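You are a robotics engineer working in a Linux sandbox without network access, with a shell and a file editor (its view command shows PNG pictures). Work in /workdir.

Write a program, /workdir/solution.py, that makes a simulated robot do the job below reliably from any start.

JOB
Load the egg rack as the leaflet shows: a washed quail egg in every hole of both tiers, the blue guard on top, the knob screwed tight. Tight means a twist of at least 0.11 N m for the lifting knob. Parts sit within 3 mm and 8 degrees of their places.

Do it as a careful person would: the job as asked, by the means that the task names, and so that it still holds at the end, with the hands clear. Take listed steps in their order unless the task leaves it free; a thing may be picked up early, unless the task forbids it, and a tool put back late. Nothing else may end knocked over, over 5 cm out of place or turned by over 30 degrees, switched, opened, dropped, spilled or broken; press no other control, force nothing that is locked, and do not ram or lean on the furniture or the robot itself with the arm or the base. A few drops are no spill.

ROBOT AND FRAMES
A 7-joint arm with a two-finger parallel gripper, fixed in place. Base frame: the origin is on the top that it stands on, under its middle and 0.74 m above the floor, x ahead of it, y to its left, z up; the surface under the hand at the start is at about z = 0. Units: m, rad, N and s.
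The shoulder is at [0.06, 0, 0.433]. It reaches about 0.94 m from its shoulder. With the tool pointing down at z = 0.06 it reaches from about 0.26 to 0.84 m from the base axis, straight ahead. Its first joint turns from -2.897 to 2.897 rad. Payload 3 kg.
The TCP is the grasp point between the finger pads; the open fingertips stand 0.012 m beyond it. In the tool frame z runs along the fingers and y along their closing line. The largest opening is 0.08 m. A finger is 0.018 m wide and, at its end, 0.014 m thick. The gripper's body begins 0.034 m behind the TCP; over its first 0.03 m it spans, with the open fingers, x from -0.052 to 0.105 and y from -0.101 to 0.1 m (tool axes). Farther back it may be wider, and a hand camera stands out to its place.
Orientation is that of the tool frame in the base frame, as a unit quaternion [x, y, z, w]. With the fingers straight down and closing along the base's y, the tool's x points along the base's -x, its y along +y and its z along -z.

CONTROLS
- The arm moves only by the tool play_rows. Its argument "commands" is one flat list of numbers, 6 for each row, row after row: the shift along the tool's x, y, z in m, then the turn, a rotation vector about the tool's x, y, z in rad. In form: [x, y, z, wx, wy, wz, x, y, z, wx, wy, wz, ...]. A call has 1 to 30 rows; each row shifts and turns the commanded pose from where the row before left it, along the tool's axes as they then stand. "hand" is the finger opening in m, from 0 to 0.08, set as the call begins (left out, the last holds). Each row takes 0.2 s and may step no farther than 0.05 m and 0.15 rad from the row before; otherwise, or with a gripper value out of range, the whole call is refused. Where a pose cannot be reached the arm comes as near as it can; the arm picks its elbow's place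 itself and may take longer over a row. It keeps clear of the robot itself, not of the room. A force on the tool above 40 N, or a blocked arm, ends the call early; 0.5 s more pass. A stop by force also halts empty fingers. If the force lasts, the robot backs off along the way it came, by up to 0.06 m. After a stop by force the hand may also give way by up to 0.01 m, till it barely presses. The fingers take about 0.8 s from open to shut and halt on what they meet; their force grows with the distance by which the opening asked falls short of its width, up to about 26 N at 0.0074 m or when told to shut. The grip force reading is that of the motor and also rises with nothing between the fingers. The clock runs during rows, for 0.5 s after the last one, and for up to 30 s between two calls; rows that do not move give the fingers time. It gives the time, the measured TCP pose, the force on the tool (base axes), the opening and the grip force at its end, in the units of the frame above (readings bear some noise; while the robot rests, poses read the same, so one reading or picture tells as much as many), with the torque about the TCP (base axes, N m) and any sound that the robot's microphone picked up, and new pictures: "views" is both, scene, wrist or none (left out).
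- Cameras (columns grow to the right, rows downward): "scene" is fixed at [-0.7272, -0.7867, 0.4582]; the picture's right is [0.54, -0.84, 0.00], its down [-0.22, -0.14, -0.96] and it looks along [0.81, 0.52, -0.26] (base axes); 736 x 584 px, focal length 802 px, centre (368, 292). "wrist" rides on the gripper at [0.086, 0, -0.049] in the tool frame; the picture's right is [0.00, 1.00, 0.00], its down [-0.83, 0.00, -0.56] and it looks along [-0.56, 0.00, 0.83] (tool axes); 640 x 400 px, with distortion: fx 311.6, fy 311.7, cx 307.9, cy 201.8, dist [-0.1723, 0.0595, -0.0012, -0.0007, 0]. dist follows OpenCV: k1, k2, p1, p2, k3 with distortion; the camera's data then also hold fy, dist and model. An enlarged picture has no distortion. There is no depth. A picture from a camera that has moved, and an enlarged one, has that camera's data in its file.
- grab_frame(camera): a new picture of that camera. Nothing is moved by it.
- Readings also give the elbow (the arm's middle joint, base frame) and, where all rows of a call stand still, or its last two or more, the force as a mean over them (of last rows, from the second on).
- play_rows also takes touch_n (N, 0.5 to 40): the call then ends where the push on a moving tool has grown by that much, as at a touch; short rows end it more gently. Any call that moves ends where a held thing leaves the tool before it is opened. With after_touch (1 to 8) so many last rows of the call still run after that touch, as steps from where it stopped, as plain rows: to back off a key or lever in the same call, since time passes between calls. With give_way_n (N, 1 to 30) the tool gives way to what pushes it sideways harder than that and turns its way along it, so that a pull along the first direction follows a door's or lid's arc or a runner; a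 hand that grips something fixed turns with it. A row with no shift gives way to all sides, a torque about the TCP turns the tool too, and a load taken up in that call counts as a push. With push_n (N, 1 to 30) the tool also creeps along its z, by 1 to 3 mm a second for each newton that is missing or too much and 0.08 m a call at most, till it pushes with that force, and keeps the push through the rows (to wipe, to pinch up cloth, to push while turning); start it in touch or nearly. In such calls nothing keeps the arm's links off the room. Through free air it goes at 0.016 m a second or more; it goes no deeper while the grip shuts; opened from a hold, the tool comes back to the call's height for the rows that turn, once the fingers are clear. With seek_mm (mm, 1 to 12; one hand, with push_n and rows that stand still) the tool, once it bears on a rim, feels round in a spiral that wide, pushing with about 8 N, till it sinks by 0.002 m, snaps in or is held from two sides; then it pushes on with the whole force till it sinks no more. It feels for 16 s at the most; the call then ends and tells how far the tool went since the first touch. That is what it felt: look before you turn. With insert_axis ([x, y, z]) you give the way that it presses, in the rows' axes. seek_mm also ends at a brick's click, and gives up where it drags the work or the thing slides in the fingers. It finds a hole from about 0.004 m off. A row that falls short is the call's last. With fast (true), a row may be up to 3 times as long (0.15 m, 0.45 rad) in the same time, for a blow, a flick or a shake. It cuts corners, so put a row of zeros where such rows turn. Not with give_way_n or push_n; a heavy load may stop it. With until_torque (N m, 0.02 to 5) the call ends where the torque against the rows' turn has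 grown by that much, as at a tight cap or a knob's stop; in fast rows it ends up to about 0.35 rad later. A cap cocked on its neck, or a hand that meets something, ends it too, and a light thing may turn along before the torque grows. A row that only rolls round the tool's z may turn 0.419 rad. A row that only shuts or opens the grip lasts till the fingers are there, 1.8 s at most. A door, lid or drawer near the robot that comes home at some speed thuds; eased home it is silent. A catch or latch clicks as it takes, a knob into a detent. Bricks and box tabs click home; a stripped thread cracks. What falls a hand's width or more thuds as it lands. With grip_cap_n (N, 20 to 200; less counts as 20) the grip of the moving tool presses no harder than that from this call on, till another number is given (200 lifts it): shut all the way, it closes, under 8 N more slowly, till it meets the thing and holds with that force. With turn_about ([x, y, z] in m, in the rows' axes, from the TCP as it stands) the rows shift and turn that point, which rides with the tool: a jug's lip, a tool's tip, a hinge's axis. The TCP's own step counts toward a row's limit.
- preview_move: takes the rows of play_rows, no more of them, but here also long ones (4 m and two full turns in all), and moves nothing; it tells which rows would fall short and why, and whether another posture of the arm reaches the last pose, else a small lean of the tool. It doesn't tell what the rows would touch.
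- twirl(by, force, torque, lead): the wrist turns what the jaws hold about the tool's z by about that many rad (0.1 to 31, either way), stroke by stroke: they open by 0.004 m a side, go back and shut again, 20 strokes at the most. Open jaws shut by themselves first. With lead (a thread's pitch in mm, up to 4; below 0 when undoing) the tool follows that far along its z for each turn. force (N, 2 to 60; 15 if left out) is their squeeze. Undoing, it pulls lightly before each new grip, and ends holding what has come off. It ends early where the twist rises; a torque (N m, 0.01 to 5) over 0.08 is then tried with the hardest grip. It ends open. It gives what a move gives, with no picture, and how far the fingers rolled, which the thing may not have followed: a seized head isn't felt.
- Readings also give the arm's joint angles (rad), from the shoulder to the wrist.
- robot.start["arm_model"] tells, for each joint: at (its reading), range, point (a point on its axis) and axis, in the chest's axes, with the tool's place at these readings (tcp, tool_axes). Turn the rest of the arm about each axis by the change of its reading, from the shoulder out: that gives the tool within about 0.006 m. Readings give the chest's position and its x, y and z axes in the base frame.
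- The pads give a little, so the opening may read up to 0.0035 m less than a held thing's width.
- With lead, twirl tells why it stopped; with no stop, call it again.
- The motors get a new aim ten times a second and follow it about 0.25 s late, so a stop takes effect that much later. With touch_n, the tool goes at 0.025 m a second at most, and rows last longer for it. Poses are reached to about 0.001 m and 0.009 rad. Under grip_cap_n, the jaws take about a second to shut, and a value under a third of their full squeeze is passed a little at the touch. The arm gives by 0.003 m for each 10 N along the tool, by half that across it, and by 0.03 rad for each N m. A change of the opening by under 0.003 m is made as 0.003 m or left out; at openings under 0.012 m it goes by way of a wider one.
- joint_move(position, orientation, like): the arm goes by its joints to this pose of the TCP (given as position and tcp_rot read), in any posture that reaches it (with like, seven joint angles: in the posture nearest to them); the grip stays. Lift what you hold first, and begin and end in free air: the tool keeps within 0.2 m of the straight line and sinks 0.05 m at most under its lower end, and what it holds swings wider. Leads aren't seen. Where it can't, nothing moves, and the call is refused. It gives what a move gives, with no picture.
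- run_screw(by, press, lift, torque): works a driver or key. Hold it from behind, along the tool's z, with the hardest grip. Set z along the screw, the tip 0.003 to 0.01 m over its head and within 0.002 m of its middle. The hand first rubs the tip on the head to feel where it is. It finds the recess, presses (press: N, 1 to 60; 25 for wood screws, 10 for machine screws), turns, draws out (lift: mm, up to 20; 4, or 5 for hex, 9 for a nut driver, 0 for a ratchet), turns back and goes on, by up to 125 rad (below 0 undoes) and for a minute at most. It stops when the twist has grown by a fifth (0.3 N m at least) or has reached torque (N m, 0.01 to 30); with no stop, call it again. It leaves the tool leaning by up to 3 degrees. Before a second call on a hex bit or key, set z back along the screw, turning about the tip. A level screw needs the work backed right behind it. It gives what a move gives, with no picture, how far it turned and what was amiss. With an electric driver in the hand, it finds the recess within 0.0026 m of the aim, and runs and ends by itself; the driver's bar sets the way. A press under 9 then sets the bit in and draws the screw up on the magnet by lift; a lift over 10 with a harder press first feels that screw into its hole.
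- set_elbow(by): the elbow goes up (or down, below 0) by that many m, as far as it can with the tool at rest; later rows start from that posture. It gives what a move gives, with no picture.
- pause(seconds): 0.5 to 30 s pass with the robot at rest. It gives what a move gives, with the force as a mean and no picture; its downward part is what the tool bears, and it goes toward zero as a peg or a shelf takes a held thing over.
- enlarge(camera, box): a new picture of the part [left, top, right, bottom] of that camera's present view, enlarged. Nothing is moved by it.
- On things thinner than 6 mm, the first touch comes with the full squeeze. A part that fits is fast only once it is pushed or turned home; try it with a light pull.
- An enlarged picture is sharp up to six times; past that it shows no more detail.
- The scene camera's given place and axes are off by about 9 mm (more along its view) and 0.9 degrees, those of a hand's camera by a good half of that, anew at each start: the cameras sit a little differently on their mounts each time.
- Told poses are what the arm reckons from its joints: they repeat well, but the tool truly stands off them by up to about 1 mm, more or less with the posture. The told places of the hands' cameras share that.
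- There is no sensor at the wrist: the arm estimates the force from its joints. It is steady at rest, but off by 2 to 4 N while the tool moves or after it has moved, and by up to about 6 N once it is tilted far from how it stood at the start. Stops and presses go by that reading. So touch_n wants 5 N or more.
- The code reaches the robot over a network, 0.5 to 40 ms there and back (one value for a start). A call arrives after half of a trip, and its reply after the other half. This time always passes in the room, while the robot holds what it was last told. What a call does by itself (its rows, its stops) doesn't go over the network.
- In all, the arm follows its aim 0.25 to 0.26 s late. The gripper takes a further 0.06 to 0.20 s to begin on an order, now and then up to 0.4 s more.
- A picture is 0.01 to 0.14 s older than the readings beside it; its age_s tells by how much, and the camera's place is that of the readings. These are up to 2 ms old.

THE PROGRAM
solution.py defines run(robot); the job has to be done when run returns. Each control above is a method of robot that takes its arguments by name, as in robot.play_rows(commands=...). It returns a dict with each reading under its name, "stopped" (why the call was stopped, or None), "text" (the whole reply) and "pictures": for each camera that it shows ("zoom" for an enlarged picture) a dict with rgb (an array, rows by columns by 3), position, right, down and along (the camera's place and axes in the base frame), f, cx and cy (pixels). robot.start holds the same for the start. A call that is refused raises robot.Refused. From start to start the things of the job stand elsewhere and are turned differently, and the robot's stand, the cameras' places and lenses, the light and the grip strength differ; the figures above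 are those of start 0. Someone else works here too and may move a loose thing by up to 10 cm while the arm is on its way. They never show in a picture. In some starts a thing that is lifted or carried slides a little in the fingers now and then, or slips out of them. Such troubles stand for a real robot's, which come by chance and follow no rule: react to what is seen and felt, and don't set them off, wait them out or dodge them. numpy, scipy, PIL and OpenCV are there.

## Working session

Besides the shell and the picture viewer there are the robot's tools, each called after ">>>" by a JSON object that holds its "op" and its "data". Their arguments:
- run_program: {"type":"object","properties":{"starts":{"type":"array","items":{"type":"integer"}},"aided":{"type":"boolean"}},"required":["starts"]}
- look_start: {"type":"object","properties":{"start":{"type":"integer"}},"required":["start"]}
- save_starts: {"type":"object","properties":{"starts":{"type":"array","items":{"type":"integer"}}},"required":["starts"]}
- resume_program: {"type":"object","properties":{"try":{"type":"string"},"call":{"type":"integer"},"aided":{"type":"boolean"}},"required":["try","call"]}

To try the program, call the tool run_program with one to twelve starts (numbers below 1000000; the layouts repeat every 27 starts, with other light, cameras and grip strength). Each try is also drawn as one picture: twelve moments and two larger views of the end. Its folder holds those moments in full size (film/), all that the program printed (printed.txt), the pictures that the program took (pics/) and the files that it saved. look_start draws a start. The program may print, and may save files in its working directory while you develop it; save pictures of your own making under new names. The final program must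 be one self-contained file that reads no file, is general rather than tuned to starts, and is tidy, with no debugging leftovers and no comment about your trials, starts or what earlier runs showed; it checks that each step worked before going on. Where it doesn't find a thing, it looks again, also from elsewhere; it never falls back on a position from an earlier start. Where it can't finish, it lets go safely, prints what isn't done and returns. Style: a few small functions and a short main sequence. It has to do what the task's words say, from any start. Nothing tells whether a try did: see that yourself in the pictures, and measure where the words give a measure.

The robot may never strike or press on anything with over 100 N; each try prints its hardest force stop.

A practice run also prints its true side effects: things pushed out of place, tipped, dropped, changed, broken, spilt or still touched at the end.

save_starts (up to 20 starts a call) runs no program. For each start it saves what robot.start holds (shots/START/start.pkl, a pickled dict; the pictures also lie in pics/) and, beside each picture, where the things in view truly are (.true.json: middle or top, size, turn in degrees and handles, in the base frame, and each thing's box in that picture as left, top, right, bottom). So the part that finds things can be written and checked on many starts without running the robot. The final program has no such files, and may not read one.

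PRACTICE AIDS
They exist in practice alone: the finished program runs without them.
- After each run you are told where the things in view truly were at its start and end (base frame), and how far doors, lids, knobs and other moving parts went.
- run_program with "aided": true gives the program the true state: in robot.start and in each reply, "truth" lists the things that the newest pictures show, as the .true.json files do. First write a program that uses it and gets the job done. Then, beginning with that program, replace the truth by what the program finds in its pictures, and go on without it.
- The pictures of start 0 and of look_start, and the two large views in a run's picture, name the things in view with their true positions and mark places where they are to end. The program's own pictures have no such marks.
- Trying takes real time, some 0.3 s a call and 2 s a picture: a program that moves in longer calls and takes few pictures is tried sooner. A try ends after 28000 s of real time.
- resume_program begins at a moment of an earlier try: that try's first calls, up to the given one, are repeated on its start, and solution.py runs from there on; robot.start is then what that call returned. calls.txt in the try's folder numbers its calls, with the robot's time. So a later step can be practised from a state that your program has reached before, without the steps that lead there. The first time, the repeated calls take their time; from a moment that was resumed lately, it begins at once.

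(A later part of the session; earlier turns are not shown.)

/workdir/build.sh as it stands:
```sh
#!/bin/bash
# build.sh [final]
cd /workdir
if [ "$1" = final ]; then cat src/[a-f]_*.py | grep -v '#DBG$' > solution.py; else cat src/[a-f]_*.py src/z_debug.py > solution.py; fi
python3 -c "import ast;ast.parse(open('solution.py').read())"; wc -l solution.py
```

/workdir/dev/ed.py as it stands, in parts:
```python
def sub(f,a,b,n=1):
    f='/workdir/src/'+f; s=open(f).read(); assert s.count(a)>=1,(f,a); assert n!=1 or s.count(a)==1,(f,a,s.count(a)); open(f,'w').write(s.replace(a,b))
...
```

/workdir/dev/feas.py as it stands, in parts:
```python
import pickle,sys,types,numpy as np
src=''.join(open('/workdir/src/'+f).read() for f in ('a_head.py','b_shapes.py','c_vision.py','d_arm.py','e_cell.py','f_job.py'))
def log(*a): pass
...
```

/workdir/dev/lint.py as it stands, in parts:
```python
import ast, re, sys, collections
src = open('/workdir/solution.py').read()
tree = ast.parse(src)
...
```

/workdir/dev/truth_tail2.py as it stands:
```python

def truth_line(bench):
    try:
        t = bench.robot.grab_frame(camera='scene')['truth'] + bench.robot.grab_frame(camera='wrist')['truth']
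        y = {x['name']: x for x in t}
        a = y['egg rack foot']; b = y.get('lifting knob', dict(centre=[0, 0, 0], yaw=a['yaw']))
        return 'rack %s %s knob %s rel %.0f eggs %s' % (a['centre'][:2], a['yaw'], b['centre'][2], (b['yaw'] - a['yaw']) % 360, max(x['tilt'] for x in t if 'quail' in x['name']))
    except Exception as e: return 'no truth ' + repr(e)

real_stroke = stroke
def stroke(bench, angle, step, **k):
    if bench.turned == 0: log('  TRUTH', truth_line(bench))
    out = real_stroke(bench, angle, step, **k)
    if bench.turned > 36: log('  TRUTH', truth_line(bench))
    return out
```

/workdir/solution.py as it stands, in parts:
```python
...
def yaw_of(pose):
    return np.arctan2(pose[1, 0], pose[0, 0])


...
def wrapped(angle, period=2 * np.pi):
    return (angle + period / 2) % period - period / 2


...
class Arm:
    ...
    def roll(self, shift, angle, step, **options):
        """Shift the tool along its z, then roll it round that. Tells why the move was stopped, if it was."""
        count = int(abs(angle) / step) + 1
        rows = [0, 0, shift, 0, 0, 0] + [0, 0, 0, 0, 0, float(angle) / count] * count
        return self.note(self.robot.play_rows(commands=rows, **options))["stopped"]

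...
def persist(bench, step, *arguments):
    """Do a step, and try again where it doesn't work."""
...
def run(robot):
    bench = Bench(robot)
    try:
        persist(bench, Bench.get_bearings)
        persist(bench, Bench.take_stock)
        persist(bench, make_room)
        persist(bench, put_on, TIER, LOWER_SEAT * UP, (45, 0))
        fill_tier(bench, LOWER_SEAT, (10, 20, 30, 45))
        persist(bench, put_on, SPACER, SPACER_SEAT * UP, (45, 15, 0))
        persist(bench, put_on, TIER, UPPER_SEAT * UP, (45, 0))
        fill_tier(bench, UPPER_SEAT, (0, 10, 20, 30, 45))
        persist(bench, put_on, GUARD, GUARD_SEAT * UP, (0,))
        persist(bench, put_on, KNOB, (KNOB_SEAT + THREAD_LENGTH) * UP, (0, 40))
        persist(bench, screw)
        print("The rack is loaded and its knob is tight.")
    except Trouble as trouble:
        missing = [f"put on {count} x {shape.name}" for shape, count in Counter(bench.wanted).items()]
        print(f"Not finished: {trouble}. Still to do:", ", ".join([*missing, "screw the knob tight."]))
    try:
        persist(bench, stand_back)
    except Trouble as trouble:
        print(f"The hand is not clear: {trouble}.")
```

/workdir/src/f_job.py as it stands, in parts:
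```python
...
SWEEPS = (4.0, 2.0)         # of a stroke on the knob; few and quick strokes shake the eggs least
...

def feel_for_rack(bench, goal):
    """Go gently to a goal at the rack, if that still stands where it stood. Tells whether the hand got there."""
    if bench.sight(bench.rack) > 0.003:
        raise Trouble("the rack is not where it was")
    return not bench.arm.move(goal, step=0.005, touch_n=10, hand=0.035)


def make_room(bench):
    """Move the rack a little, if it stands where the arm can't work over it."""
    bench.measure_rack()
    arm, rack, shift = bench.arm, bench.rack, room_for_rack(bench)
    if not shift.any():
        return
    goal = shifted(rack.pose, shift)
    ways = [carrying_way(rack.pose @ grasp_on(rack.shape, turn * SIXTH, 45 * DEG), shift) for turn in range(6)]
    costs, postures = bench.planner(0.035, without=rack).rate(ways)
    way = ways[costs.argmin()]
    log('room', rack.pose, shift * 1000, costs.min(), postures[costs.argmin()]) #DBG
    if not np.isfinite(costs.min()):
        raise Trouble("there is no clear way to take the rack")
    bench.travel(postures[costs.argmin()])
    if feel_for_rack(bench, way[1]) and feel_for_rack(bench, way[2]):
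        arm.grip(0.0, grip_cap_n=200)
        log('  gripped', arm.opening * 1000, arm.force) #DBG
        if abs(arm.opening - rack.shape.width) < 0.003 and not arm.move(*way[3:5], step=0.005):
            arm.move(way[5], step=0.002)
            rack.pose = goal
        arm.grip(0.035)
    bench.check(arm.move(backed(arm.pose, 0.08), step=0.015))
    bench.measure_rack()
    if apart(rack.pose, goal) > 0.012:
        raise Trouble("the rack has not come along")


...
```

```bash
cd /workdir && ./build.sh && python3 - <<'EOF'
s = open('/workdir/solution.py').read()
s = s.replace("        persist(bench, make_room)\n", "        persist(bench, make_room)\n        return\n")
open('/workdir/solution.py', 'w').write(s)
EOF
```

```text
1815 solution.py
```

>>> {"op": "run_program", "data": {"starts": [392,0,2,15,20,29,70,101,321,339], "aided": true}}

```text
start 392: the program ran to its end; ended at 94 s after 63 calls; force stops 0; side effects: none; picture: runs/114_start392/film.png
truly, at the start (base frame, m): egg rack foot middle [0.37, 0.111, 0.067], turned -7.0 degrees; egg tier middle [0.225, -0.078, 0.027], turned -92.0 degrees; washed quail egg middle [0.214, 0.428, 0.03], turned -90.0 degrees; washed quail egg middle [0.214, 0.376, 0.03], turned 0.0 degrees; washed quail egg middle [0.214, 0.324, 0.03], turned 90.0 degrees; washed quail egg middle [0.214, 0.272, 0.03], turned 180.0 degrees; washed quail egg middle [0.266, 0.428, 0.03], turned -90.0 degrees; washed quail egg middle [0.266, 0.376, 0.03], turned 0.0 degrees; egg tier middle [0.221, -0.238, 0.027], turned -92.0 degrees; washed quail egg middle [0.266, 0.324, 0.03], turned 90.0 degrees; washed quail egg middle [0.266, 0.272, 0.03], turned 180.0 degrees; washed quail egg middle [0.318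, 0.428, 0.03], turned -90.0 degrees; washed quail egg middle [0.318, 0.376, 0.03], turned 0.0 degrees; washed quail egg middle [0.318, 0.324, 0.03], turned 90.0 degrees; washed quail egg middle [0.318, 0.272, 0.03], turned 180.0 degrees; orange spacer middle [0.336, -0.192, 0.018], turned -43.0 degrees
truly, at the end (base frame, m): egg rack foot middle [0.37, 0.111, 0.067], turned -7.0 degrees; egg tier middle [0.225, -0.078, 0.027], turned -92.0 degrees; washed quail egg middle [0.214, 0.428, 0.03], turned -90.0 degrees; washed quail egg middle [0.214, 0.376, 0.03], turned 0.0 degrees; washed quail egg middle [0.214, 0.324, 0.03], turned 90.0 degrees; washed quail egg middle [0.214, 0.272, 0.03], turned 180.0 degrees; washed quail egg middle [0.266, 0.428, 0.03], turned -90.0 degrees; washed quail egg middle [0.266, 0.376, 0.03], turned 0.0 degrees; egg tier middle [0.221, -0.238, 0.027], turned -92.0 degrees; washed quail egg middle [0.266, 0.324, 0.03], turned 90.0 degrees; washed quail egg middle [0.266, 0.272, 0.03], turned 180.0 degrees; washed quail egg middle [0.318, 0.428, 0.03], turned -90.0 degrees; washed quail egg middle [0.318, 0.376, 0.03], turned 0.0 degrees; washed quail egg middle [0.318, 0.324, 0.03], turned 90.0 degrees; washed quail egg middle [0.318, 0.272, 0.03], turned 180.0 degrees; orange spacer middle [0.336, -0.192, 0.018], turned -43.0 degrees
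mounted 0 real 115 s, cpu 22 s

start 0: the program ran to its end; ended at 134 s after 92 calls; force stops 0; side effects: none; picture: runs/114_start0/film.png
truly, at the start (base frame, m): egg rack foot middle [0.339, -0.101, 0.067], turned -126.0 degrees; egg tier middle [0.151, -0.176, 0.027], turned -137.0 degrees; washed quail egg middle [0.489, 0.186, 0.03], turned -135.0 degrees; washed quail egg middle [0.453, 0.15, 0.03], turned -45.0 degrees; washed quail egg middle [0.416, 0.113, 0.03], turned 45.0 degrees; washed quail egg middle [0.379, 0.076, 0.03], turned 135.0 degrees; washed quail egg middle [0.526, 0.15, 0.03], turned -135.0 degrees; washed quail egg middle [0.489, 0.113, 0.03], turned -45.0 degrees; egg tier middle [0.034, -0.286, 0.027], turned -137.0 degrees; washed quail egg middle [0.453, 0.076, 0.03], turned 45.0 degrees; washed quail egg middle [0.416, 0.04, 0.03], turned 135.0 degrees; washed quail egg middle [0.563, 0.113, 0.03], turned -135.0 degrees; washed quail egg middle [0.526, 0.076, 0.03], turned -45.0 degrees; washed quail egg middle [0.489, 0.04, 0.03], turned 45.0 degrees; washed quail egg middle [0.452, 0.003, 0.03], turned 135.0 degrees; orange spacer middle [0.188, -0.359, 0.018], turned 49.0 degrees
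truly, at the end (base frame, m): egg rack foot middle [0.375, -0.101, 0.067], turned -126.0 degrees; egg tier middle [0.151, -0.176, 0.027], turned -137.0 degrees; washed quail egg middle [0.489, 0.186, 0.03], turned -135.0 degrees; washed quail egg middle [0.453, 0.15, 0.03], turned -45.0 degrees; washed quail egg middle [0.416, 0.113, 0.03], turned 45.0 degrees; washed quail egg middle [0.379, 0.076, 0.03], turned 135.0 degrees; washed quail egg middle [0.526, 0.15, 0.03], turned -135.0 degrees; washed quail egg middle [0.489, 0.113, 0.03], turned -45.0 degrees; egg tier middle [0.034, -0.286, 0.027], turned -137.0 degrees; washed quail egg middle [0.453, 0.076, 0.03], turned 45.0 degrees; washed quail egg middle [0.416, 0.04, 0.03], turned 135.0 degrees; washed quail egg middle [0.563, 0.113, 0.03], turned -135.0 degrees; washed quail egg middle [0.526, 0.076, 0.03], turned -45.0 degrees; washed quail egg middle [0.489, 0.04, 0.03], turned 45.0 degrees; washed quail egg middle [0.452, 0.003, 0.03], turned 135.0 degrees; orange spacer middle [0.188, -0.359, 0.018], turned 49.0 degrees
mounted 0 real 133 s, cpu 24 s

start 2: the program ran to its end; ended at 138 s after 96 calls; force stops 0; side effects: none; picture: runs/114_start2/film.png
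truly, at the start (base frame, m): egg rack foot middle [0.329, 0.126, 0.067], turned 177.0 degrees; egg tier middle [0.245, -0.043, 0.027], turned -90.0 degrees; washed quail egg middle [0.214, 0.428, 0.03], turned -90.0 degrees; washed quail egg middle [0.214, 0.376, 0.03], turned 0.0 degrees; washed quail egg middle [0.214, 0.324, 0.03], turned 90.0 degrees; washed quail egg middle [0.214, 0.272, 0.03], turned 180.0 degrees; washed quail egg middle [0.266, 0.428, 0.03], turned -90.0 degrees; washed quail egg middle [0.266, 0.376, 0.03], turned 0.0 degrees; egg tier middle [0.245, -0.203, 0.027], turned -90.0 degrees; washed quail egg middle [0.266, 0.324, 0.03], turned 90.0 degrees; washed quail egg middle [0.266, 0.272, 0.03], turned 180.0 degrees; washed quail egg middle [0.318, 0.428, 0.03], turned -90.0 degrees; washed quail egg middle [0.318, 0.376, 0.03], turned 0.0 degrees; washed quail egg middle [0.318, 0.324, 0.03], turned 90.0 degrees; washed quail egg middle [0.318, 0.272, 0.03], turned 180.0 degrees; orange spacer middle [0.412, -0.16, 0.018], turned -165.0 degrees
truly, at the end (base frame, m): egg rack foot middle [0.365, 0.125, 0.067], turned 177.0 degrees; egg tier middle [0.245, -0.043, 0.027], turned -90.0 degrees; washed quail egg middle [0.214, 0.428, 0.03], turned -90.0 degrees; washed quail egg middle [0.214, 0.376, 0.03], turned 0.0 degrees; washed quail egg middle [0.214, 0.324, 0.03], turned 90.0 degrees; washed quail egg middle [0.214, 0.272, 0.03], turned 180.0 degrees; washed quail egg middle [0.266, 0.428, 0.03], turned -90.0 degrees; washed quail egg middle [0.266, 0.376, 0.03], turned 0.0 degrees; egg tier middle [0.245, -0.203, 0.027], turned -90.0 degrees; washed quail egg middle [0.266, 0.324, 0.03], turned 90.0 degrees; washed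 quail egg middle [0.266, 0.272, 0.03], turned 180.0 degrees; washed quail egg middle [0.318, 0.428, 0.03], turned -90.0 degrees; washed quail egg middle [0.318, 0.376, 0.03], turned 0.0 degrees; washed quail egg middle [0.318, 0.324, 0.03], turned 90.0 degrees; washed quail egg middle [0.318, 0.272, 0.03], turned 180.0 degrees; blue egg guard middle [0.38, -0.043, 0.018], turned -90.0 degrees
mounted 0 real 129 s, cpu 23 s

start 15: the program ran to its end; ended at 147 s after 100 calls; force stops 0; side effects: none; picture: runs/114_start15/film.png
truly, at the start (base frame, m): egg rack foot middle [0.316, -0.14, 0.067], turned -122.0 degrees; egg tier middle [0.13, -0.205, 0.027], turned -135.0 degrees; washed quail egg middle [0.454, 0.151, 0.03], turned -135.0 degrees; washed quail egg middle [0.417, 0.114, 0.03], turned -45.0 degrees; washed quail egg middle [0.381, 0.078, 0.03], turned 45.0 degrees; washed quail egg middle [0.344, 0.041, 0.03], turned 135.0 degrees; washed quail egg middle [0.491, 0.114, 0.03], turned -135.0 degrees; washed quail egg middle [0.454, 0.078, 0.03], turned -45.0 degrees; egg tier middle [0.018, -0.319, 0.027], turned -135.0 degrees; washed quail egg middle [0.417, 0.041, 0.03], turned 45.0 degrees; washed quail egg middle [0.38, 0.004, 0.03], turned 135.0 degrees; washed quail egg middle [0.527, 0.078, 0.03], turned -135.0 degrees; washed quail egg middle [0.491, 0.041, 0.03], turned -45.0 degrees; washed quail egg middle [0.454, 0.004, 0.03], turned 45.0 degrees; washed quail egg middle [0.417, -0.033, 0.03], turned 135.0 degrees; orange spacer middle [0.099, -0.486, 0.018], turned -26.0 degrees
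truly, at the end (base frame, m): egg rack foot middle [0.343, -0.162, 0.067], turned -123.0 degrees; egg tier middle [0.13, -0.205, 0.027], turned -135.0 degrees; washed quail egg middle [0.454, 0.151, 0.03], turned -135.0 degrees; washed quail egg middle [0.417, 0.114, 0.03], turned -45.0 degrees; washed quail egg middle [0.381, 0.078, 0.03], turned 45.0 degrees; washed quail egg middle [0.344, 0.041, 0.03], turned 135.0 degrees; washed quail egg middle [0.491, 0.114, 0.03], turned -135.0 degrees; washed quail egg middle [0.454, 0.078, 0.03], turned -45.0 degrees; egg tier middle [0.018, -0.319, 0.027], turned -135.0 degrees; washed quail egg middle [0.417, 0.041, 0.03], turned 45.0 degrees; washed quail egg middle [0.38, 0.004, 0.03], turned 135.0 degrees; washed quail egg middle [0.527, 0.078, 0.03], turned -135.0 degrees; washed quail egg middle [0.491, 0.041, 0.03], turned -45.0 degrees; washed quail egg middle [0.454, 0.004, 0.03], turned 45.0 degrees; washed quail egg middle [0.417, -0.033, 0.03], turned 135.0 degrees; orange spacer middle [0.099, -0.486, 0.018], turned -26.0 degrees
mounted 0 real 143 s, cpu 24 s

start 20: the program ran to its end; ended at 140 s after 94 calls; force stops 0; side effects: none; picture: runs/114_start20/film.png
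truly, at the start (base frame, m): egg rack foot middle [0.312, 0.129, 0.067], turned -99.0 degrees; egg tier middle [0.227, -0.08, 0.027], turned -85.0 degrees; washed quail egg middle [0.214, 0.428, 0.03], turned -90.0 degrees; washed quail egg middle [0.214, 0.376, 0.03], turned 0.0 degrees; washed quail egg middle [0.214, 0.324, 0.03], turned 90.0 degrees; washed quail egg middle [0.214, 0.272, 0.03], turned 180.0 degrees; washed quail egg middle [0.266, 0.428, 0.03], turned -90.0 degrees; washed quail egg middle [0.266, 0.376, 0.03], turned 0.0 degrees; egg tier middle [0.241, -0.239, 0.027], turned -85.0 degrees; washed quail egg middle [0.266, 0.324, 0.03], turned 90.0 degrees; washed quail egg middle [0.266, 0.272, 0.03], turned 180.0 degrees; washed quail egg middle [0.318, 0.428, 0.03], turned -90.0 degrees; washed quail egg middle [0.318, 0.376, 0.03], turned 0.0 degrees; washed quail egg middle [0.318, 0.324, 0.03], turned 90.0 degrees; washed quail egg middle [0.318, 0.272, 0.03], turned 180.0 degrees; orange spacer middle [0.393, -0.169, 0.018], turned -86.0 degrees
truly, at the end (base frame, m): egg rack foot middle [0.342, 0.146, 0.067], turned -99.0 degrees; egg tier middle [0.227, -0.08, 0.027], turned -85.0 degrees; washed quail egg middle [0.214, 0.428, 0.03], turned -90.0 degrees; washed quail egg middle [0.214, 0.376, 0.03], turned 0.0 degrees; washed quail egg middle [0.214, 0.324, 0.03], turned 90.0 degrees; washed quail egg middle [0.214, 0.272, 0.03], turned 180.0 degrees; washed quail egg middle [0.266, 0.428, 0.03], turned -90.0 degrees; washed quail egg middle [0.266, 0.376, 0.03], turned 0.0 degrees; egg tier middle [0.241, -0.239, 0.027], turned -85.0 degrees; washed quail egg middle [0.266, 0.324, 0.03], turned 90.0 degrees; washed quail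 egg middle [0.266, 0.272, 0.03], turned 180.0 degrees; washed quail egg middle [0.318, 0.428, 0.03], turned -90.0 degrees; washed quail egg middle [0.318, 0.376, 0.03], turned 0.0 degrees; washed quail egg middle [0.318, 0.324, 0.03], turned 90.0 degrees; washed quail egg middle [0.318, 0.272, 0.03], turned 180.0 degrees; orange spacer middle [0.393, -0.169, 0.018], turned -86.0 degrees
mounted 0 real 140 s, cpu 24 s

start 29: the program ran to its end; ended at 137 s after 94 calls; force stops 0; side effects: none; picture: runs/114_start29/film.png
truly, at the start (base frame, m): egg rack foot middle [0.329, 0.126, 0.067], turned 177.0 degrees; egg tier middle [0.245, -0.043, 0.027], turned -90.0 degrees; washed quail egg middle [0.214, 0.428, 0.03], turned -90.0 degrees; washed quail egg middle [0.214, 0.376, 0.03], turned 0.0 degrees; washed quail egg middle [0.214, 0.324, 0.03], turned 90.0 degrees; washed quail egg middle [0.214, 0.272, 0.03], turned 180.0 degrees; washed quail egg middle [0.266, 0.428, 0.03], turned -90.0 degrees; washed quail egg middle [0.266, 0.376, 0.03], turned 0.0 degrees; egg tier middle [0.245, -0.203, 0.027], turned -90.0 degrees; washed quail egg middle [0.266, 0.324, 0.03], turned 90.0 degrees; washed quail egg middle [0.266, 0.272, 0.03], turned 180.0 degrees; washed quail egg middle [0.318, 0.428, 0.03], turned -90.0 degrees; washed quail egg middle [0.318, 0.376, 0.03], turned 0.0 degrees; washed quail egg middle [0.318, 0.324, 0.03], turned 90.0 degrees; washed quail egg middle [0.318, 0.272, 0.03], turned 180.0 degrees; orange spacer middle [0.412, -0.16, 0.018], turned -165.0 degrees
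truly, at the end (base frame, m): egg rack foot middle [0.365, 0.125, 0.067], turned 177.0 degrees; egg tier middle [0.245, -0.043, 0.027], turned -90.0 degrees; washed quail egg middle [0.214, 0.428, 0.03], turned -90.0 degrees; washed quail egg middle [0.214, 0.376, 0.03], turned 0.0 degrees; washed quail egg middle [0.214, 0.324, 0.03], turned 90.0 degrees; washed quail egg middle [0.214, 0.272, 0.03], turned 180.0 degrees; washed quail egg middle [0.266, 0.428, 0.03], turned -90.0 degrees; washed quail egg middle [0.266, 0.376, 0.03], turned 0.0 degrees; egg tier middle [0.245, -0.203, 0.027], turned -90.0 degrees; washed quail egg middle [0.266, 0.324, 0.03], turned 90.0 degrees; washed quail egg middle [0.266, 0.272, 0.03], turned 180.0 degrees; washed quail egg middle [0.318, 0.428, 0.03], turned -90.0 degrees; washed quail egg middle [0.318, 0.376, 0.03], turned 0.0 degrees; washed quail egg middle [0.318, 0.324, 0.03], turned 90.0 degrees; washed quail egg middle [0.318, 0.272, 0.03], turned 180.0 degrees; orange spacer middle [0.412, -0.16, 0.018], turned -165.0 degrees
mounted 0 real 136 s, cpu 23 s

start 70: the program ran to its end; ended at 141 s after 100 calls; force stops 0; side effects: none; picture: runs/114_start70/film.png
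truly, at the start (base frame, m): egg rack foot middle [0.299, -0.135, 0.067], turned -64.0 degrees; egg tier middle [0.11, -0.22, 0.027], turned -130.0 degrees; washed quail egg middle [0.466, 0.162, 0.03], turned -136.0 degrees; washed quail egg middle [0.429, 0.126, 0.03], turned -46.0 degrees; washed quail egg middle [0.392, 0.089, 0.03], turned 44.0 degrees; washed quail egg middle [0.354, 0.053, 0.03], turned 134.0 degrees; washed quail egg middle [0.502, 0.125, 0.03], turned -136.0 degrees; washed quail egg middle [0.465, 0.088, 0.03], turned -46.0 degrees; egg tier middle [0.006, -0.342, 0.027], turned -130.0 degrees; washed quail egg middle [0.428, 0.052, 0.03], turned 44.0 degrees; washed quail egg middle [0.391, 0.016, 0.03], turned 134.0 degrees; washed quail egg middle [0.539, 0.087, 0.03], turned -136.0 degrees; washed quail egg middle [0.501, 0.051, 0.03], turned -46.0 degrees; washed quail egg middle [0.464, 0.015, 0.03], turned 44.0 degrees; washed quail egg middle [0.427, -0.021, 0.03], turned 134.0 degrees; orange spacer middle [0.099, -0.398, 0.018], turned -3.0 degrees
truly, at the end (base frame, m): egg rack foot middle [0.331, -0.152, 0.067], turned -63.0 degrees; egg tier middle [0.11, -0.22, 0.027], turned -130.0 degrees; washed quail egg middle [0.466, 0.162, 0.03], turned -136.0 degrees; washed quail egg middle [0.429, 0.126, 0.03], turned -46.0 degrees; washed quail egg middle [0.392, 0.089, 0.03], turned 44.0 degrees; washed quail egg middle [0.354, 0.053, 0.03], turned 134.0 degrees; washed quail egg middle [0.502, 0.125, 0.03], turned -136.0 degrees; washed quail egg middle [0.465, 0.088, 0.03], turned -46.0 degrees; egg tier middle [0.006, -0.342, 0.027], turned -130.0 degrees; washed quail egg middle [0.428, 0.052, 0.03], turned 44.0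 degrees; washed quail egg middle [0.391, 0.016, 0.03], turned 134.0 degrees; washed quail egg middle [0.539, 0.087, 0.03], turned -136.0 degrees; washed quail egg middle [0.501, 0.051, 0.03], turned -46.0 degrees; washed quail egg middle [0.464, 0.015, 0.03], turned 44.0 degrees; washed quail egg middle [0.427, -0.021, 0.03], turned 134.0 degrees; orange spacer middle [0.099, -0.398, 0.018], turned -3.0 degrees
mounted 0 real 139 s, cpu 24 s

start 101: the program ran to its end; ended at 136 s after 94 calls; force stops 0; side effects: none; picture: runs/114_start101/film.png
truly, at the start (base frame, m): egg rack foot middle [0.312, 0.129, 0.067], turned -99.0 degrees; egg tier middle [0.227, -0.08, 0.027], turned -85.0 degrees; washed quail egg middle [0.214, 0.428, 0.03], turned -90.0 degrees; washed quail egg middle [0.214, 0.376, 0.03], turned 0.0 degrees; washed quail egg middle [0.214, 0.324, 0.03], turned 90.0 degrees; washed quail egg middle [0.214, 0.272, 0.03], turned 180.0 degrees; washed quail egg middle [0.266, 0.428, 0.03], turned -90.0 degrees; washed quail egg middle [0.266, 0.376, 0.03], turned 0.0 degrees; egg tier middle [0.241, -0.239, 0.027], turned -85.0 degrees; washed quail egg middle [0.266, 0.324, 0.03], turned 90.0 degrees; washed quail egg middle [0.266, 0.272, 0.03], turned 180.0 degrees; washed quail egg middle [0.318, 0.428, 0.03], turned -90.0 degrees; washed quail egg middle [0.318, 0.376, 0.03], turned 0.0 degrees; washed quail egg middle [0.318, 0.324, 0.03], turned 90.0 degrees; washed quail egg middle [0.318, 0.272, 0.03], turned 180.0 degrees; orange spacer middle [0.393, -0.169, 0.018], turned -86.0 degrees
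truly, at the end (base frame, m): egg rack foot middle [0.343, 0.146, 0.067], turned -100.0 degrees; egg tier middle [0.227, -0.08, 0.027], turned -85.0 degrees; washed quail egg middle [0.214, 0.428, 0.03], turned -90.0 degrees; washed quail egg middle [0.214, 0.376, 0.03], turned 0.0 degrees; washed quail egg middle [0.214, 0.324, 0.03], turned 90.0 degrees; washed quail egg middle [0.214, 0.272, 0.03], turned 180.0 degrees; washed quail egg middle [0.266, 0.428, 0.03], turned -90.0 degrees; washed quail egg middle [0.266, 0.376, 0.03], turned 0.0 degrees; egg tier middle [0.241, -0.239, 0.027], turned -85.0 degrees; washed quail egg middle [0.266, 0.324, 0.03], turned 90.0 degrees; washed quail egg middle [0.266, 0.272, 0.03], turned 180.0 degrees; washed quail egg middle [0.318, 0.428, 0.03], turned -90.0 degrees; washed quail egg middle [0.318, 0.376, 0.03], turned 0.0 degrees; washed quail egg middle [0.318, 0.324, 0.03], turned 90.0 degrees; washed quail egg middle [0.318, 0.272, 0.03], turned 180.0 degrees; orange spacer middle [0.393, -0.169, 0.018], turned -86.0 degrees
mounted 0 real 141 s, cpu 24 s

start 321: the program ran to its end; ended at 114 s after 81 calls; force stops 0; side effects: none; picture: runs/114_start321/film.png
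truly, at the start (base frame, m): egg rack foot middle [0.302, 0.218, 0.067], turned 96.0 degrees; egg tier middle [0.246, 0.03, 0.027], turned -87.0 degrees; washed quail egg middle [0.214, 0.528, 0.03], turned -90.0 degrees; washed quail egg middle [0.214, 0.476, 0.03], turned 0.0 degrees; washed quail egg middle [0.214, 0.424, 0.03], turned 90.0 degrees; washed quail egg middle [0.214, 0.372, 0.03], turned 180.0 degrees; washed quail egg middle [0.266, 0.528, 0.03], turned -90.0 degrees; washed quail egg middle [0.266, 0.476, 0.03], turned 0.0 degrees; egg tier middle [0.255, -0.13, 0.027], turned -87.0 degrees; washed quail egg middle [0.266, 0.424, 0.03], turned 90.0 degrees; washed quail egg middle [0.266, 0.372, 0.03], turned 180.0 degrees; washed quail egg middle [0.318, 0.528, 0.03], turned -90.0 degrees; washed quail egg middle [0.318, 0.476, 0.03], turned 0.0 degrees; washed quail egg middle [0.318, 0.424, 0.03], turned 90.0 degrees; washed quail egg middle [0.318, 0.372, 0.03], turned 180.0 degrees; blue egg guard middle [0.381, 0.037, 0.018], turned -87.0 degrees
truly, at the end (base frame, m): egg rack foot middle [0.302, 0.218, 0.067], turned 96.0 degrees; egg tier middle [0.246, 0.03, 0.027], turned -87.0 degrees; washed quail egg middle [0.214, 0.528, 0.03], turned -90.0 degrees; washed quail egg middle [0.214, 0.476, 0.03], turned 0.0 degrees; washed quail egg middle [0.214, 0.424, 0.03], turned 90.0 degrees; washed quail egg middle [0.214, 0.372, 0.03], turned 180.0 degrees; washed quail egg middle [0.266, 0.528, 0.03], turned -90.0 degrees; washed quail egg middle [0.266, 0.476, 0.03], turned 0.0 degrees; egg tier middle [0.255, -0.13, 0.027], turned -87.0 degrees; washed quail egg middle [0.266, 0.424, 0.03], turned 90.0 degrees; washed quail egg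 middle [0.266, 0.372, 0.03], turned 180.0 degrees; washed quail egg middle [0.318, 0.528, 0.03], turned -90.0 degrees; washed quail egg middle [0.318, 0.476, 0.03], turned 0.0 degrees; washed quail egg middle [0.318, 0.424, 0.03], turned 90.0 degrees; washed quail egg middle [0.318, 0.372, 0.03], turned 180.0 degrees; blue egg guard middle [0.381, 0.037, 0.018], turned -87.0 degrees
mounted 0 real 121 s, cpu 22 s

start 339: the program ran to its end; ended at 129 s after 91 calls; force stops 0; side effects: none; picture: runs/114_start339/film.png
truly, at the start (base frame, m): egg rack foot middle [0.316, -0.14, 0.067], turned -122.0 degrees; egg tier middle [0.13, -0.205, 0.027], turned -135.0 degrees; washed quail egg middle [0.454, 0.151, 0.03], turned -135.0 degrees; washed quail egg middle [0.417, 0.114, 0.03], turned -45.0 degrees; washed quail egg middle [0.381, 0.078, 0.03], turned 45.0 degrees; washed quail egg middle [0.344, 0.041, 0.03], turned 135.0 degrees; washed quail egg middle [0.491, 0.114, 0.03], turned -135.0 degrees; washed quail egg middle [0.454, 0.078, 0.03], turned -45.0 degrees; egg tier middle [0.018, -0.319, 0.027], turned -135.0 degrees; washed quail egg middle [0.417, 0.041, 0.03], turned 45.0 degrees; washed quail egg middle [0.38, 0.004, 0.03], turned 135.0 degrees; washed quail egg middle [0.527, 0.078, 0.03], turned -135.0 degrees; washed quail egg middle [0.491, 0.041, 0.03], turned -45.0 degrees; washed quail egg middle [0.454, 0.004, 0.03], turned 45.0 degrees; washed quail egg middle [0.417, -0.033, 0.03], turned 135.0 degrees; orange spacer middle [0.099, -0.486, 0.018], turned -26.0 degrees
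truly, at the end (base frame, m): egg rack foot middle [0.339, -0.167, 0.067], turned -121.0 degrees; egg tier middle [0.13, -0.205, 0.027], turned -135.0 degrees; washed quail egg middle [0.454, 0.151, 0.03], turned -135.0 degrees; washed quail egg middle [0.417, 0.114, 0.03], turned -45.0 degrees; washed quail egg middle [0.381, 0.078, 0.03], turned 45.0 degrees; washed quail egg middle [0.344, 0.041, 0.03], turned 135.0 degrees; washed quail egg middle [0.491, 0.114, 0.03], turned -135.0 degrees; washed quail egg middle [0.454, 0.078, 0.03], turned -45.0 degrees; egg tier middle [0.018, -0.319, 0.027], turned -135.0 degrees; washed quail egg middle [0.417, 0.041, 0.03], turned 45.0 degrees; washed quail egg middle [0.38, 0.004, 0.03], turned 135.0 degrees; washed quail egg middle [0.527, 0.078, 0.03], turned -135.0 degrees; washed quail egg middle [0.491, 0.041, 0.03], turned -45.0 degrees; washed quail egg middle [0.454, 0.004, 0.03], turned 45.0 degrees; washed quail egg middle [0.417, -0.033, 0.03], turned 135.0 degrees; orange spacer middle [0.099, -0.486, 0.018], turned -26.0 degrees
mounted 0 real 127 s, cpu 23 s
```

```bash
cd /workdir && cp dev/final_e.py solution.py; for d in runs/114_*; do echo $d; grep -E " room |sight rack|gripped|TROUBLE|NOTE|post " $d/log.txt | cut -c1-140; done
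```

```text
runs/114_start0
 65 post (338.7 -101.3 0.0 y-5.7 t0.0) 0.63 pic 15,16,17
 65 room (338.7 -101.3 0.0 y-5.7 t0.0) [35.00 0.00 0.00] 0.21 [0.17 0.16 -0.07 2.62 -0.65 1.04 -0.32]
 70 sight rack (338.8 -101.5 0.0 y-5.7 t0.0) match 0.70 moved 0.15 pic 18
 73 sight rack (338.4 -101.7 0.0 y-5.7 t0.0) match 0.61 moved 0.42 pic 19
 75   gripped 10.00 [0.10 0.30 0.80]
 92 post (374.4 -101.4 0.0 y-6.9 t0.0) 0.63 pic 21,22,23
runs/114_start101
 69 post (312.2 128.6 0.0 y20.0 t0.0) 0.64 pic 15,16,17
 69 room (312.2 128.6 0.0 y20.0 t0.0) [30.31 17.50 0.00] 0.17 [0.87 0.22 -0.05 2.52 -0.43 1.13 -0.25]
 72 sight rack (311.9 129.0 0.0 y20.0 t0.0) match 0.70 moved 0.45 pic 18
 75 sight rack (311.8 129.0 0.0 y20.0 t0.0) match 0.72 moved 0.18 pic 19
 77   gripped 10.00 [-0.30 0.60 0.40]
 94 post (342.5 146.4 0.0 y19.8 t0.0) 0.70 pic 21,22,23
runs/114_start15
 72 post (316.4 -139.9 0.0 y-3.2 t0.0) 0.62 pic 15,16,17
 72 room (316.4 -139.9 0.0 y-3.2 t0.0) [26.81 -22.50 0.00] 0.19 [0.06 0.10 -0.07 2.72 -0.79 0.98 -0.33]
 78 sight rack (316.1 -140.0 0.0 y-3.2 t0.0) match 0.64 moved 0.34 pic 18
 81 sight rack (316.4 -140.1 0.0 y-3.2 t0.0) match 0.59 moved 0.36 pic 19
 83   gripped 10.00 [-0.40 -0.20 0.00]
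100 post (343.2 -162.4 0.0 y-3.5 t0.0) 0.62 pic 21,22,23
runs/114_start2
 71 post (329.5 125.3 0.0 y-2.4 t0.0) 0.70 pic 15,16,17
 71 room (329.5 125.3 0.0 y-2.4 t0.0) [35.00 0.00 0.00] 0.30 [-0.13 0.10 0.07 2.72 0.81 0.97 0.34]
 74 sight rack (329.2 125.6 0.0 y-2.4 t0.0) match 0.80 moved 0.37 pic 18
 77 sight rack (329.3 125.5 0.0 y-2.4 t0.0) match 0.80 moved 0.17 pic 19
 79   gripped 9.90 [0.70 1.00 2.10]
 96 post (364.7 125.2 0.0 y-2.1 t0.0) 0.73 pic 21,22,23
runs/114_start20
 69 post (312.0 128.7 0.0 y-39.6 t0.0) 0.70 pic 15,16,17
 69 room (312.0 128.7 0.0 y-39.6 t0.0) [30.31 17.50 0.00] 0.17 [0.87 0.22 -0.05 2.52 -0.43 1.13 -0.25]
 72 sight rack (311.9 129.3 0.0 y-39.6 t0.0) match 0.73 moved 0.64 pic 18
 75 sight rack (311.9 128.9 0.0 y-39.6 t0.0) match 0.67 moved 0.41 pic 19
 77   gripped 10.00 [-0.10 1.70 0.30]
 94 post (342.5 146.6 0.0 y-39.4 t0.0) 0.71 pic 21,22,23
runs/114_start29
 69 post (329.4 125.5 0.0 y-2.6 t0.0) 0.66 pic 15,16,17
 69 room (329.4 125.5 0.0 y-2.6 t0.0) [35.00 0.00 0.00] 0.30 [-0.13 0.10 0.07 2.72 0.82 0.97 0.33]
 72 sight rack (329.8 125.2 0.0 y-2.6 t0.0) match 0.79 moved 0.47 pic 18
 75 sight rack (329.4 125.4 0.0 y-2.6 t0.0) match 0.77 moved 0.41 pic 19
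 77   gripped 9.90 [2.10 -0.20 1.40]
 94 post (365.3 124.8 0.0 y-2.5 t0.0) 0.71 pic 21,22,23
runs/114_start321
 81 post (301.7 218.4 0.0 y-25.0 t0.0) 0.64 pic 15,16,17
runs/114_start339
 65 post (316.4 -140.1 0.0 y-1.6 t0.0) 0.60 pic 15,16,17
 65 room (316.4 -140.1 0.0 y-1.6 t0.0) [22.50 -26.81 0.00] 0.19 [0.07 0.09 -0.07 2.73 -0.81 0.97 -0.33]
 69 sight rack (316.5 -140.4 0.0 y-1.6 t0.0) match 0.62 moved 0.32 pic 18
 72 sight rack (316.2 -140.4 0.0 y-1.6 t0.0) match 0.52 moved 0.28 pic 19
 74   gripped 9.90 [2.40 1.20 3.60]
 91 post (338.9 -167.2 0.0 y-0.9 t0.0) 0.64 pic 21,22,23
runs/114_start392
 63 post (369.9 110.5 0.0 y-5.4 t0.0) 0.70 pic 15,16,17
runs/114_start70
 74 post (299.6 -135.0 0.0 y-3.1 t0.0) 0.47 pic 15,16,17
 74 room (299.6 -135.0 0.0 y-3.1 t0.0) [30.31 -17.50 0.00] 0.22 [0.07 0.07 -0.07 2.77 -0.79 0.97 -0.31]
 78 sight rack (299.2 -135.1 0.0 y-3.1 t0.0) match 0.65 moved 0.34 pic 18
 81 sight rack (298.9 -135.1 0.0 y-3.1 t0.0) match 0.67 moved 0.37 pic 19
 83   gripped 10.10 [-1.20 0.40 -0.90]
100 post (331.0 -152.4 0.0 y-4.9 t0.0) 0.60 pic 21,22,23
```

```bash
cd /workdir && grep -n "FAIR_MATCH =" src/*.py; for f in $(grep -l "^ *[0-9]* room " runs/0[6-9]*/log.txt runs/113*/log.txt); do grep -A4 -m1 " room " $f | grep -m1 "sight rack" | sed 's/.*match //; s/ moved.*//' | tr '\n' ' '; done
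```

```text
0.66 0.73 0.76 0.65 0.60 0.79 0.64 0.55 0.68 0.56 0.79 0.74 0.59 
```

```bash
cd /workdir && grep -n "FAIR_MATCH" src/c_vision.py src/a_head.py src/b_shapes.py | head -3; python3 - <<'EOF'
exec(open('/workdir/dev/ed.py').read())
sub('f_job.py', '''def feel_for_rack(bench, goal):''', '''def feel_for_rack(bench, goal, opening):''')
sub('f_job.py', '''touch_n=10, hand=0.035)


def make_room''', '''touch_n=10, hand=opening)


def make_room''')
sub('f_job.py', '''feel_for_rack(bench, way[1]) and feel_for_rack(bench, way[2])''', '''feel_for_rack(bench, way[1], 0.08) and feel_for_rack(bench, way[2], 0.035)''')
EOF
./build.sh final && python3 dev/lint.py && cp solution.py dev/final_f.py && diff dev/final_e.py dev/final_f.py
```

```text
src/c_vision.py:78:FAIR_MATCH, SAME_SPECKLES = 0.45, 0.7
1723 solution.py
unused local pads_outline eye 246
unused local outline_scores score 567
790,795c790,792
<     def move(self, *goals, step=0.03, aim=None, **options):
<         """Go through the goals on straight lines. Tells why the move was stopped, if it was.
< 
<         `aim` is the pose commanded last, for a tool that something has held off it.
<         """
<         rows = self.rows(self.pose if aim is None else aim, goals, step)
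---
>     def move(self, *goals, step=0.03, **options):
>         """Go through the goals on straight lines. Tells why the move was stopped, if it was."""
>         rows = self.rows(self.pose, goals, step)
800a798,803
>     def roll(self, shift, angle, step, **options):
>         """Shift the tool along its z, then roll it round that. Tells why the move was stopped, if it was."""
>         count = int(abs(angle) / step) + 1
>         rows = [0, 0, shift, 0, 0, 0] + [0, 0, 0, 0, 0, float(angle) / count] * count
>         return self.note(self.robot.play_rows(commands=rows, **options))["stopped"]
> 
1220c1223,1224
< STROKE = 2.0
---
> SWEEPS = (4.0, 2.0)         # of a stroke on the knob; few and quick strokes shake the eggs least
> LAST_STROKE = 1.5           # the knob comes to its seat in this one, slowly
1424c1428
< def screwing_way(rack, turn):
---
> def screwing_way(rack, turn, sweep=0.0):
1427c1431
<     return [backed(start, 0.07)] + [start @ frame(turn=angle * UP) for angle in np.linspace(0, STROKE, 6)]
---
>     return [backed(start, 0.07)] + [start @ frame(turn=angle * UP) for angle in np.linspace(0, sweep, 11)]
1430c1434
< def stroke(bench, start, angle, **until):
---
> def stroke(bench, angle, step, **until):
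1432,1433c1436
<     arm, pressed = bench.arm, backed(start, -0.003)
<     end = pressed @ frame(THREAD_LENGTH * angle / THREAD_TURN * UP, angle * UP)
---
>     arm = bench.arm
1438,1439c1441,1443
<     stopped = arm.move(pressed, end, aim=start, **until)
<     bench.turned += wrapped(yaw_of(start) - yaw_of(arm.pose))
---
>     start = arm.pose
>     stopped = arm.roll(0.003, angle, step, **until)
>     bench.turned += angle / 2 + wrapped(yaw_of(start) - yaw_of(arm.pose) - angle / 2)
1443c1447
<     bench.check(stopped or arm.move(start, aim=end))
---
>     bench.check(stopped or arm.roll(-0.003, -angle, 0.4))
1447c1451
< def strokes(bench, turn, angles, **until):
---
> def strokes(bench, turn, angles, step, **until):
1453c1457
<         resisted = any(stroke(bench, start, angle, **until) for angle in angles)
---
>         resisted = any(stroke(bench, angle, step, **until) for angle in angles)
1455c1459
<         arm.move(above, step=0.01)
---
>         arm.move(shifted(arm.pose, (above[2, 3] - arm.pose[2, 3]) * UP), step=0.01)
1463c1467,1468
<     ways = [screwing_way(bench.rack, turn) for turn in YAWS]
---
>     choices = list(product(YAWS, SWEEPS[bench.attempt > 1:]))
>     ways = [screwing_way(bench.rack, *choice) for choice in choices]
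1465c1470
<     k = costs.argmin()
---
>     k = np.argmin(costs - [0.3 * sweep for _, sweep in choices])
1467a1473
>     turn, sweep = choices[k]
1470c1476
<     for _ in range(8):
---
>     for _ in range(9):
1472,1475c1478,1483
<         if left > 0.2:
<             count = int(left / STROKE) + 1
<             strokes(bench, YAWS[k], [left / count] * min(count, 5))
<         elif strokes(bench, YAWS[k], [0.5], until_torque=KNOB_TWIST):
---
>         if left > LAST_STROKE + 0.4:
>             count = int((left - LAST_STROKE) / sweep) + 1
>             strokes(bench, turn, [(left - LAST_STROKE) / count] * min(count, 5), 0.4)
>         elif left > 0.2:
>             strokes(bench, turn, [left], 0.12)
>         elif strokes(bench, turn, [0.5], 0.12, until_torque=KNOB_TWIST):
1561a1570,1583
> def carrying_way(grasp, shift):
>     """From high above down to the rack's post, along with it, and back along the fingers."""
>     before, lifted = backed(grasp, 0.08), shifted(grasp, 0.005 * UP)
>     return [shifted(before, (TRAVEL_HEIGHT - before[2, 3]) * UP), before, grasp,
>             lifted, shifted(lifted, shift), shifted(grasp, shift), backed(shifted(grasp, shift), 0.05)]
> 
> 
> def feel_for_rack(bench, goal, opening):
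>     """Go gently to a goal at the rack, if that still stands where it stood. Tells whether the hand got there."""
>     if bench.sight(bench.rack) > 0.003:
>         raise Trouble("the rack is not where it was")
>     return not bench.arm.move(goal, step=0.005, touch_n=10, hand=opening)
> 
> 
1569,1571c1591
<     grasps = [rack.pose @ grasp_on(rack.shape, turn * SIXTH, 45 * DEG) for turn in range(6)]
<     ways = [[backed(grasp, 0.08), grasp, shifted(grasp, 0.005 * UP), shifted(grasp, 0.005 * UP + shift),
<              shifted(grasp, shift), backed(shifted(grasp, shift), 0.05)] for grasp in grasps]
---
>     ways = [carrying_way(rack.pose @ grasp_on(rack.shape, turn * SIXTH, 45 * DEG), shift) for turn in range(6)]
1577,1580c1597
<     if bench.sight(rack) > 0.003:
<         raise Trouble("the rack is not where it was")
<     stopped = arm.move(backed(way[1], 0.03), step=0.015, hand=0.035) or arm.move(way[1], step=0.005, touch_n=10)
<     if not stopped:
---
>     if feel_for_rack(bench, way[1], 0.08) and feel_for_rack(bench, way[2], 0.035):
1582,1583c1599,1600
<         if abs(arm.opening - rack.shape.width) < 0.003 and not arm.move(*way[2:4], step=0.005):
<             arm.move(way[4], step=0.002)
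---
>         if abs(arm.opening - rack.shape.width) < 0.003 and not arm.move(*way[3:5], step=0.005):
>             arm.move(way[5], step=0.002)
```

```bash
cd /workdir && python3 - <<'EOF'
exec(open('/workdir/dev/ed.py').read())
sub('f_job.py', '''    bench.turned += angle / 2 + wrapped(yaw_of(start) - yaw_of(arm.pose) - angle / 2)
''', '''    rolled = angle / 2 + wrapped(yaw_of(start) - yaw_of(arm.pose) - angle / 2)
    bench.turned += rolled
''')
sub('f_job.py', '''arm.roll(-0.003, -angle, 0.4)''', '''arm.roll(-0.003, -rolled, QUICK)''')
sub('f_job.py', '''LAST_STROKE = 1.5           # the knob comes to its seat in this one, slowly
''', '''LAST_STROKE = 1.5           # the knob comes to its seat in this one, slowly
QUICK, SLOW = 0.4, 0.12     # the hand's roll in one row
''')
sub('f_job.py', '''min(count, 5), 0.4)''', '''min(count, 5), QUICK)''')
sub('f_job.py', '''[left], 0.12)''', '''[left], SLOW)''')
sub('f_job.py', '''[0.5], 0.12, until''', '''[0.5], SLOW, until''')
sub('f_job.py', '''SWEEPS[bench.attempt > 1:]''', '''SWEEPS if bench.attempt < 2 else SWEEPS[1:]''')
EOF
./build.sh final && python3 dev/lint.py && cp solution.py dev/final_f.py; ./build.sh && cat dev/truth_tail2.py >> solution.py
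```

```text
1725 solution.py
unused local pads_outline eye 246
unused local outline_scores score 567
1817 solution.py
```

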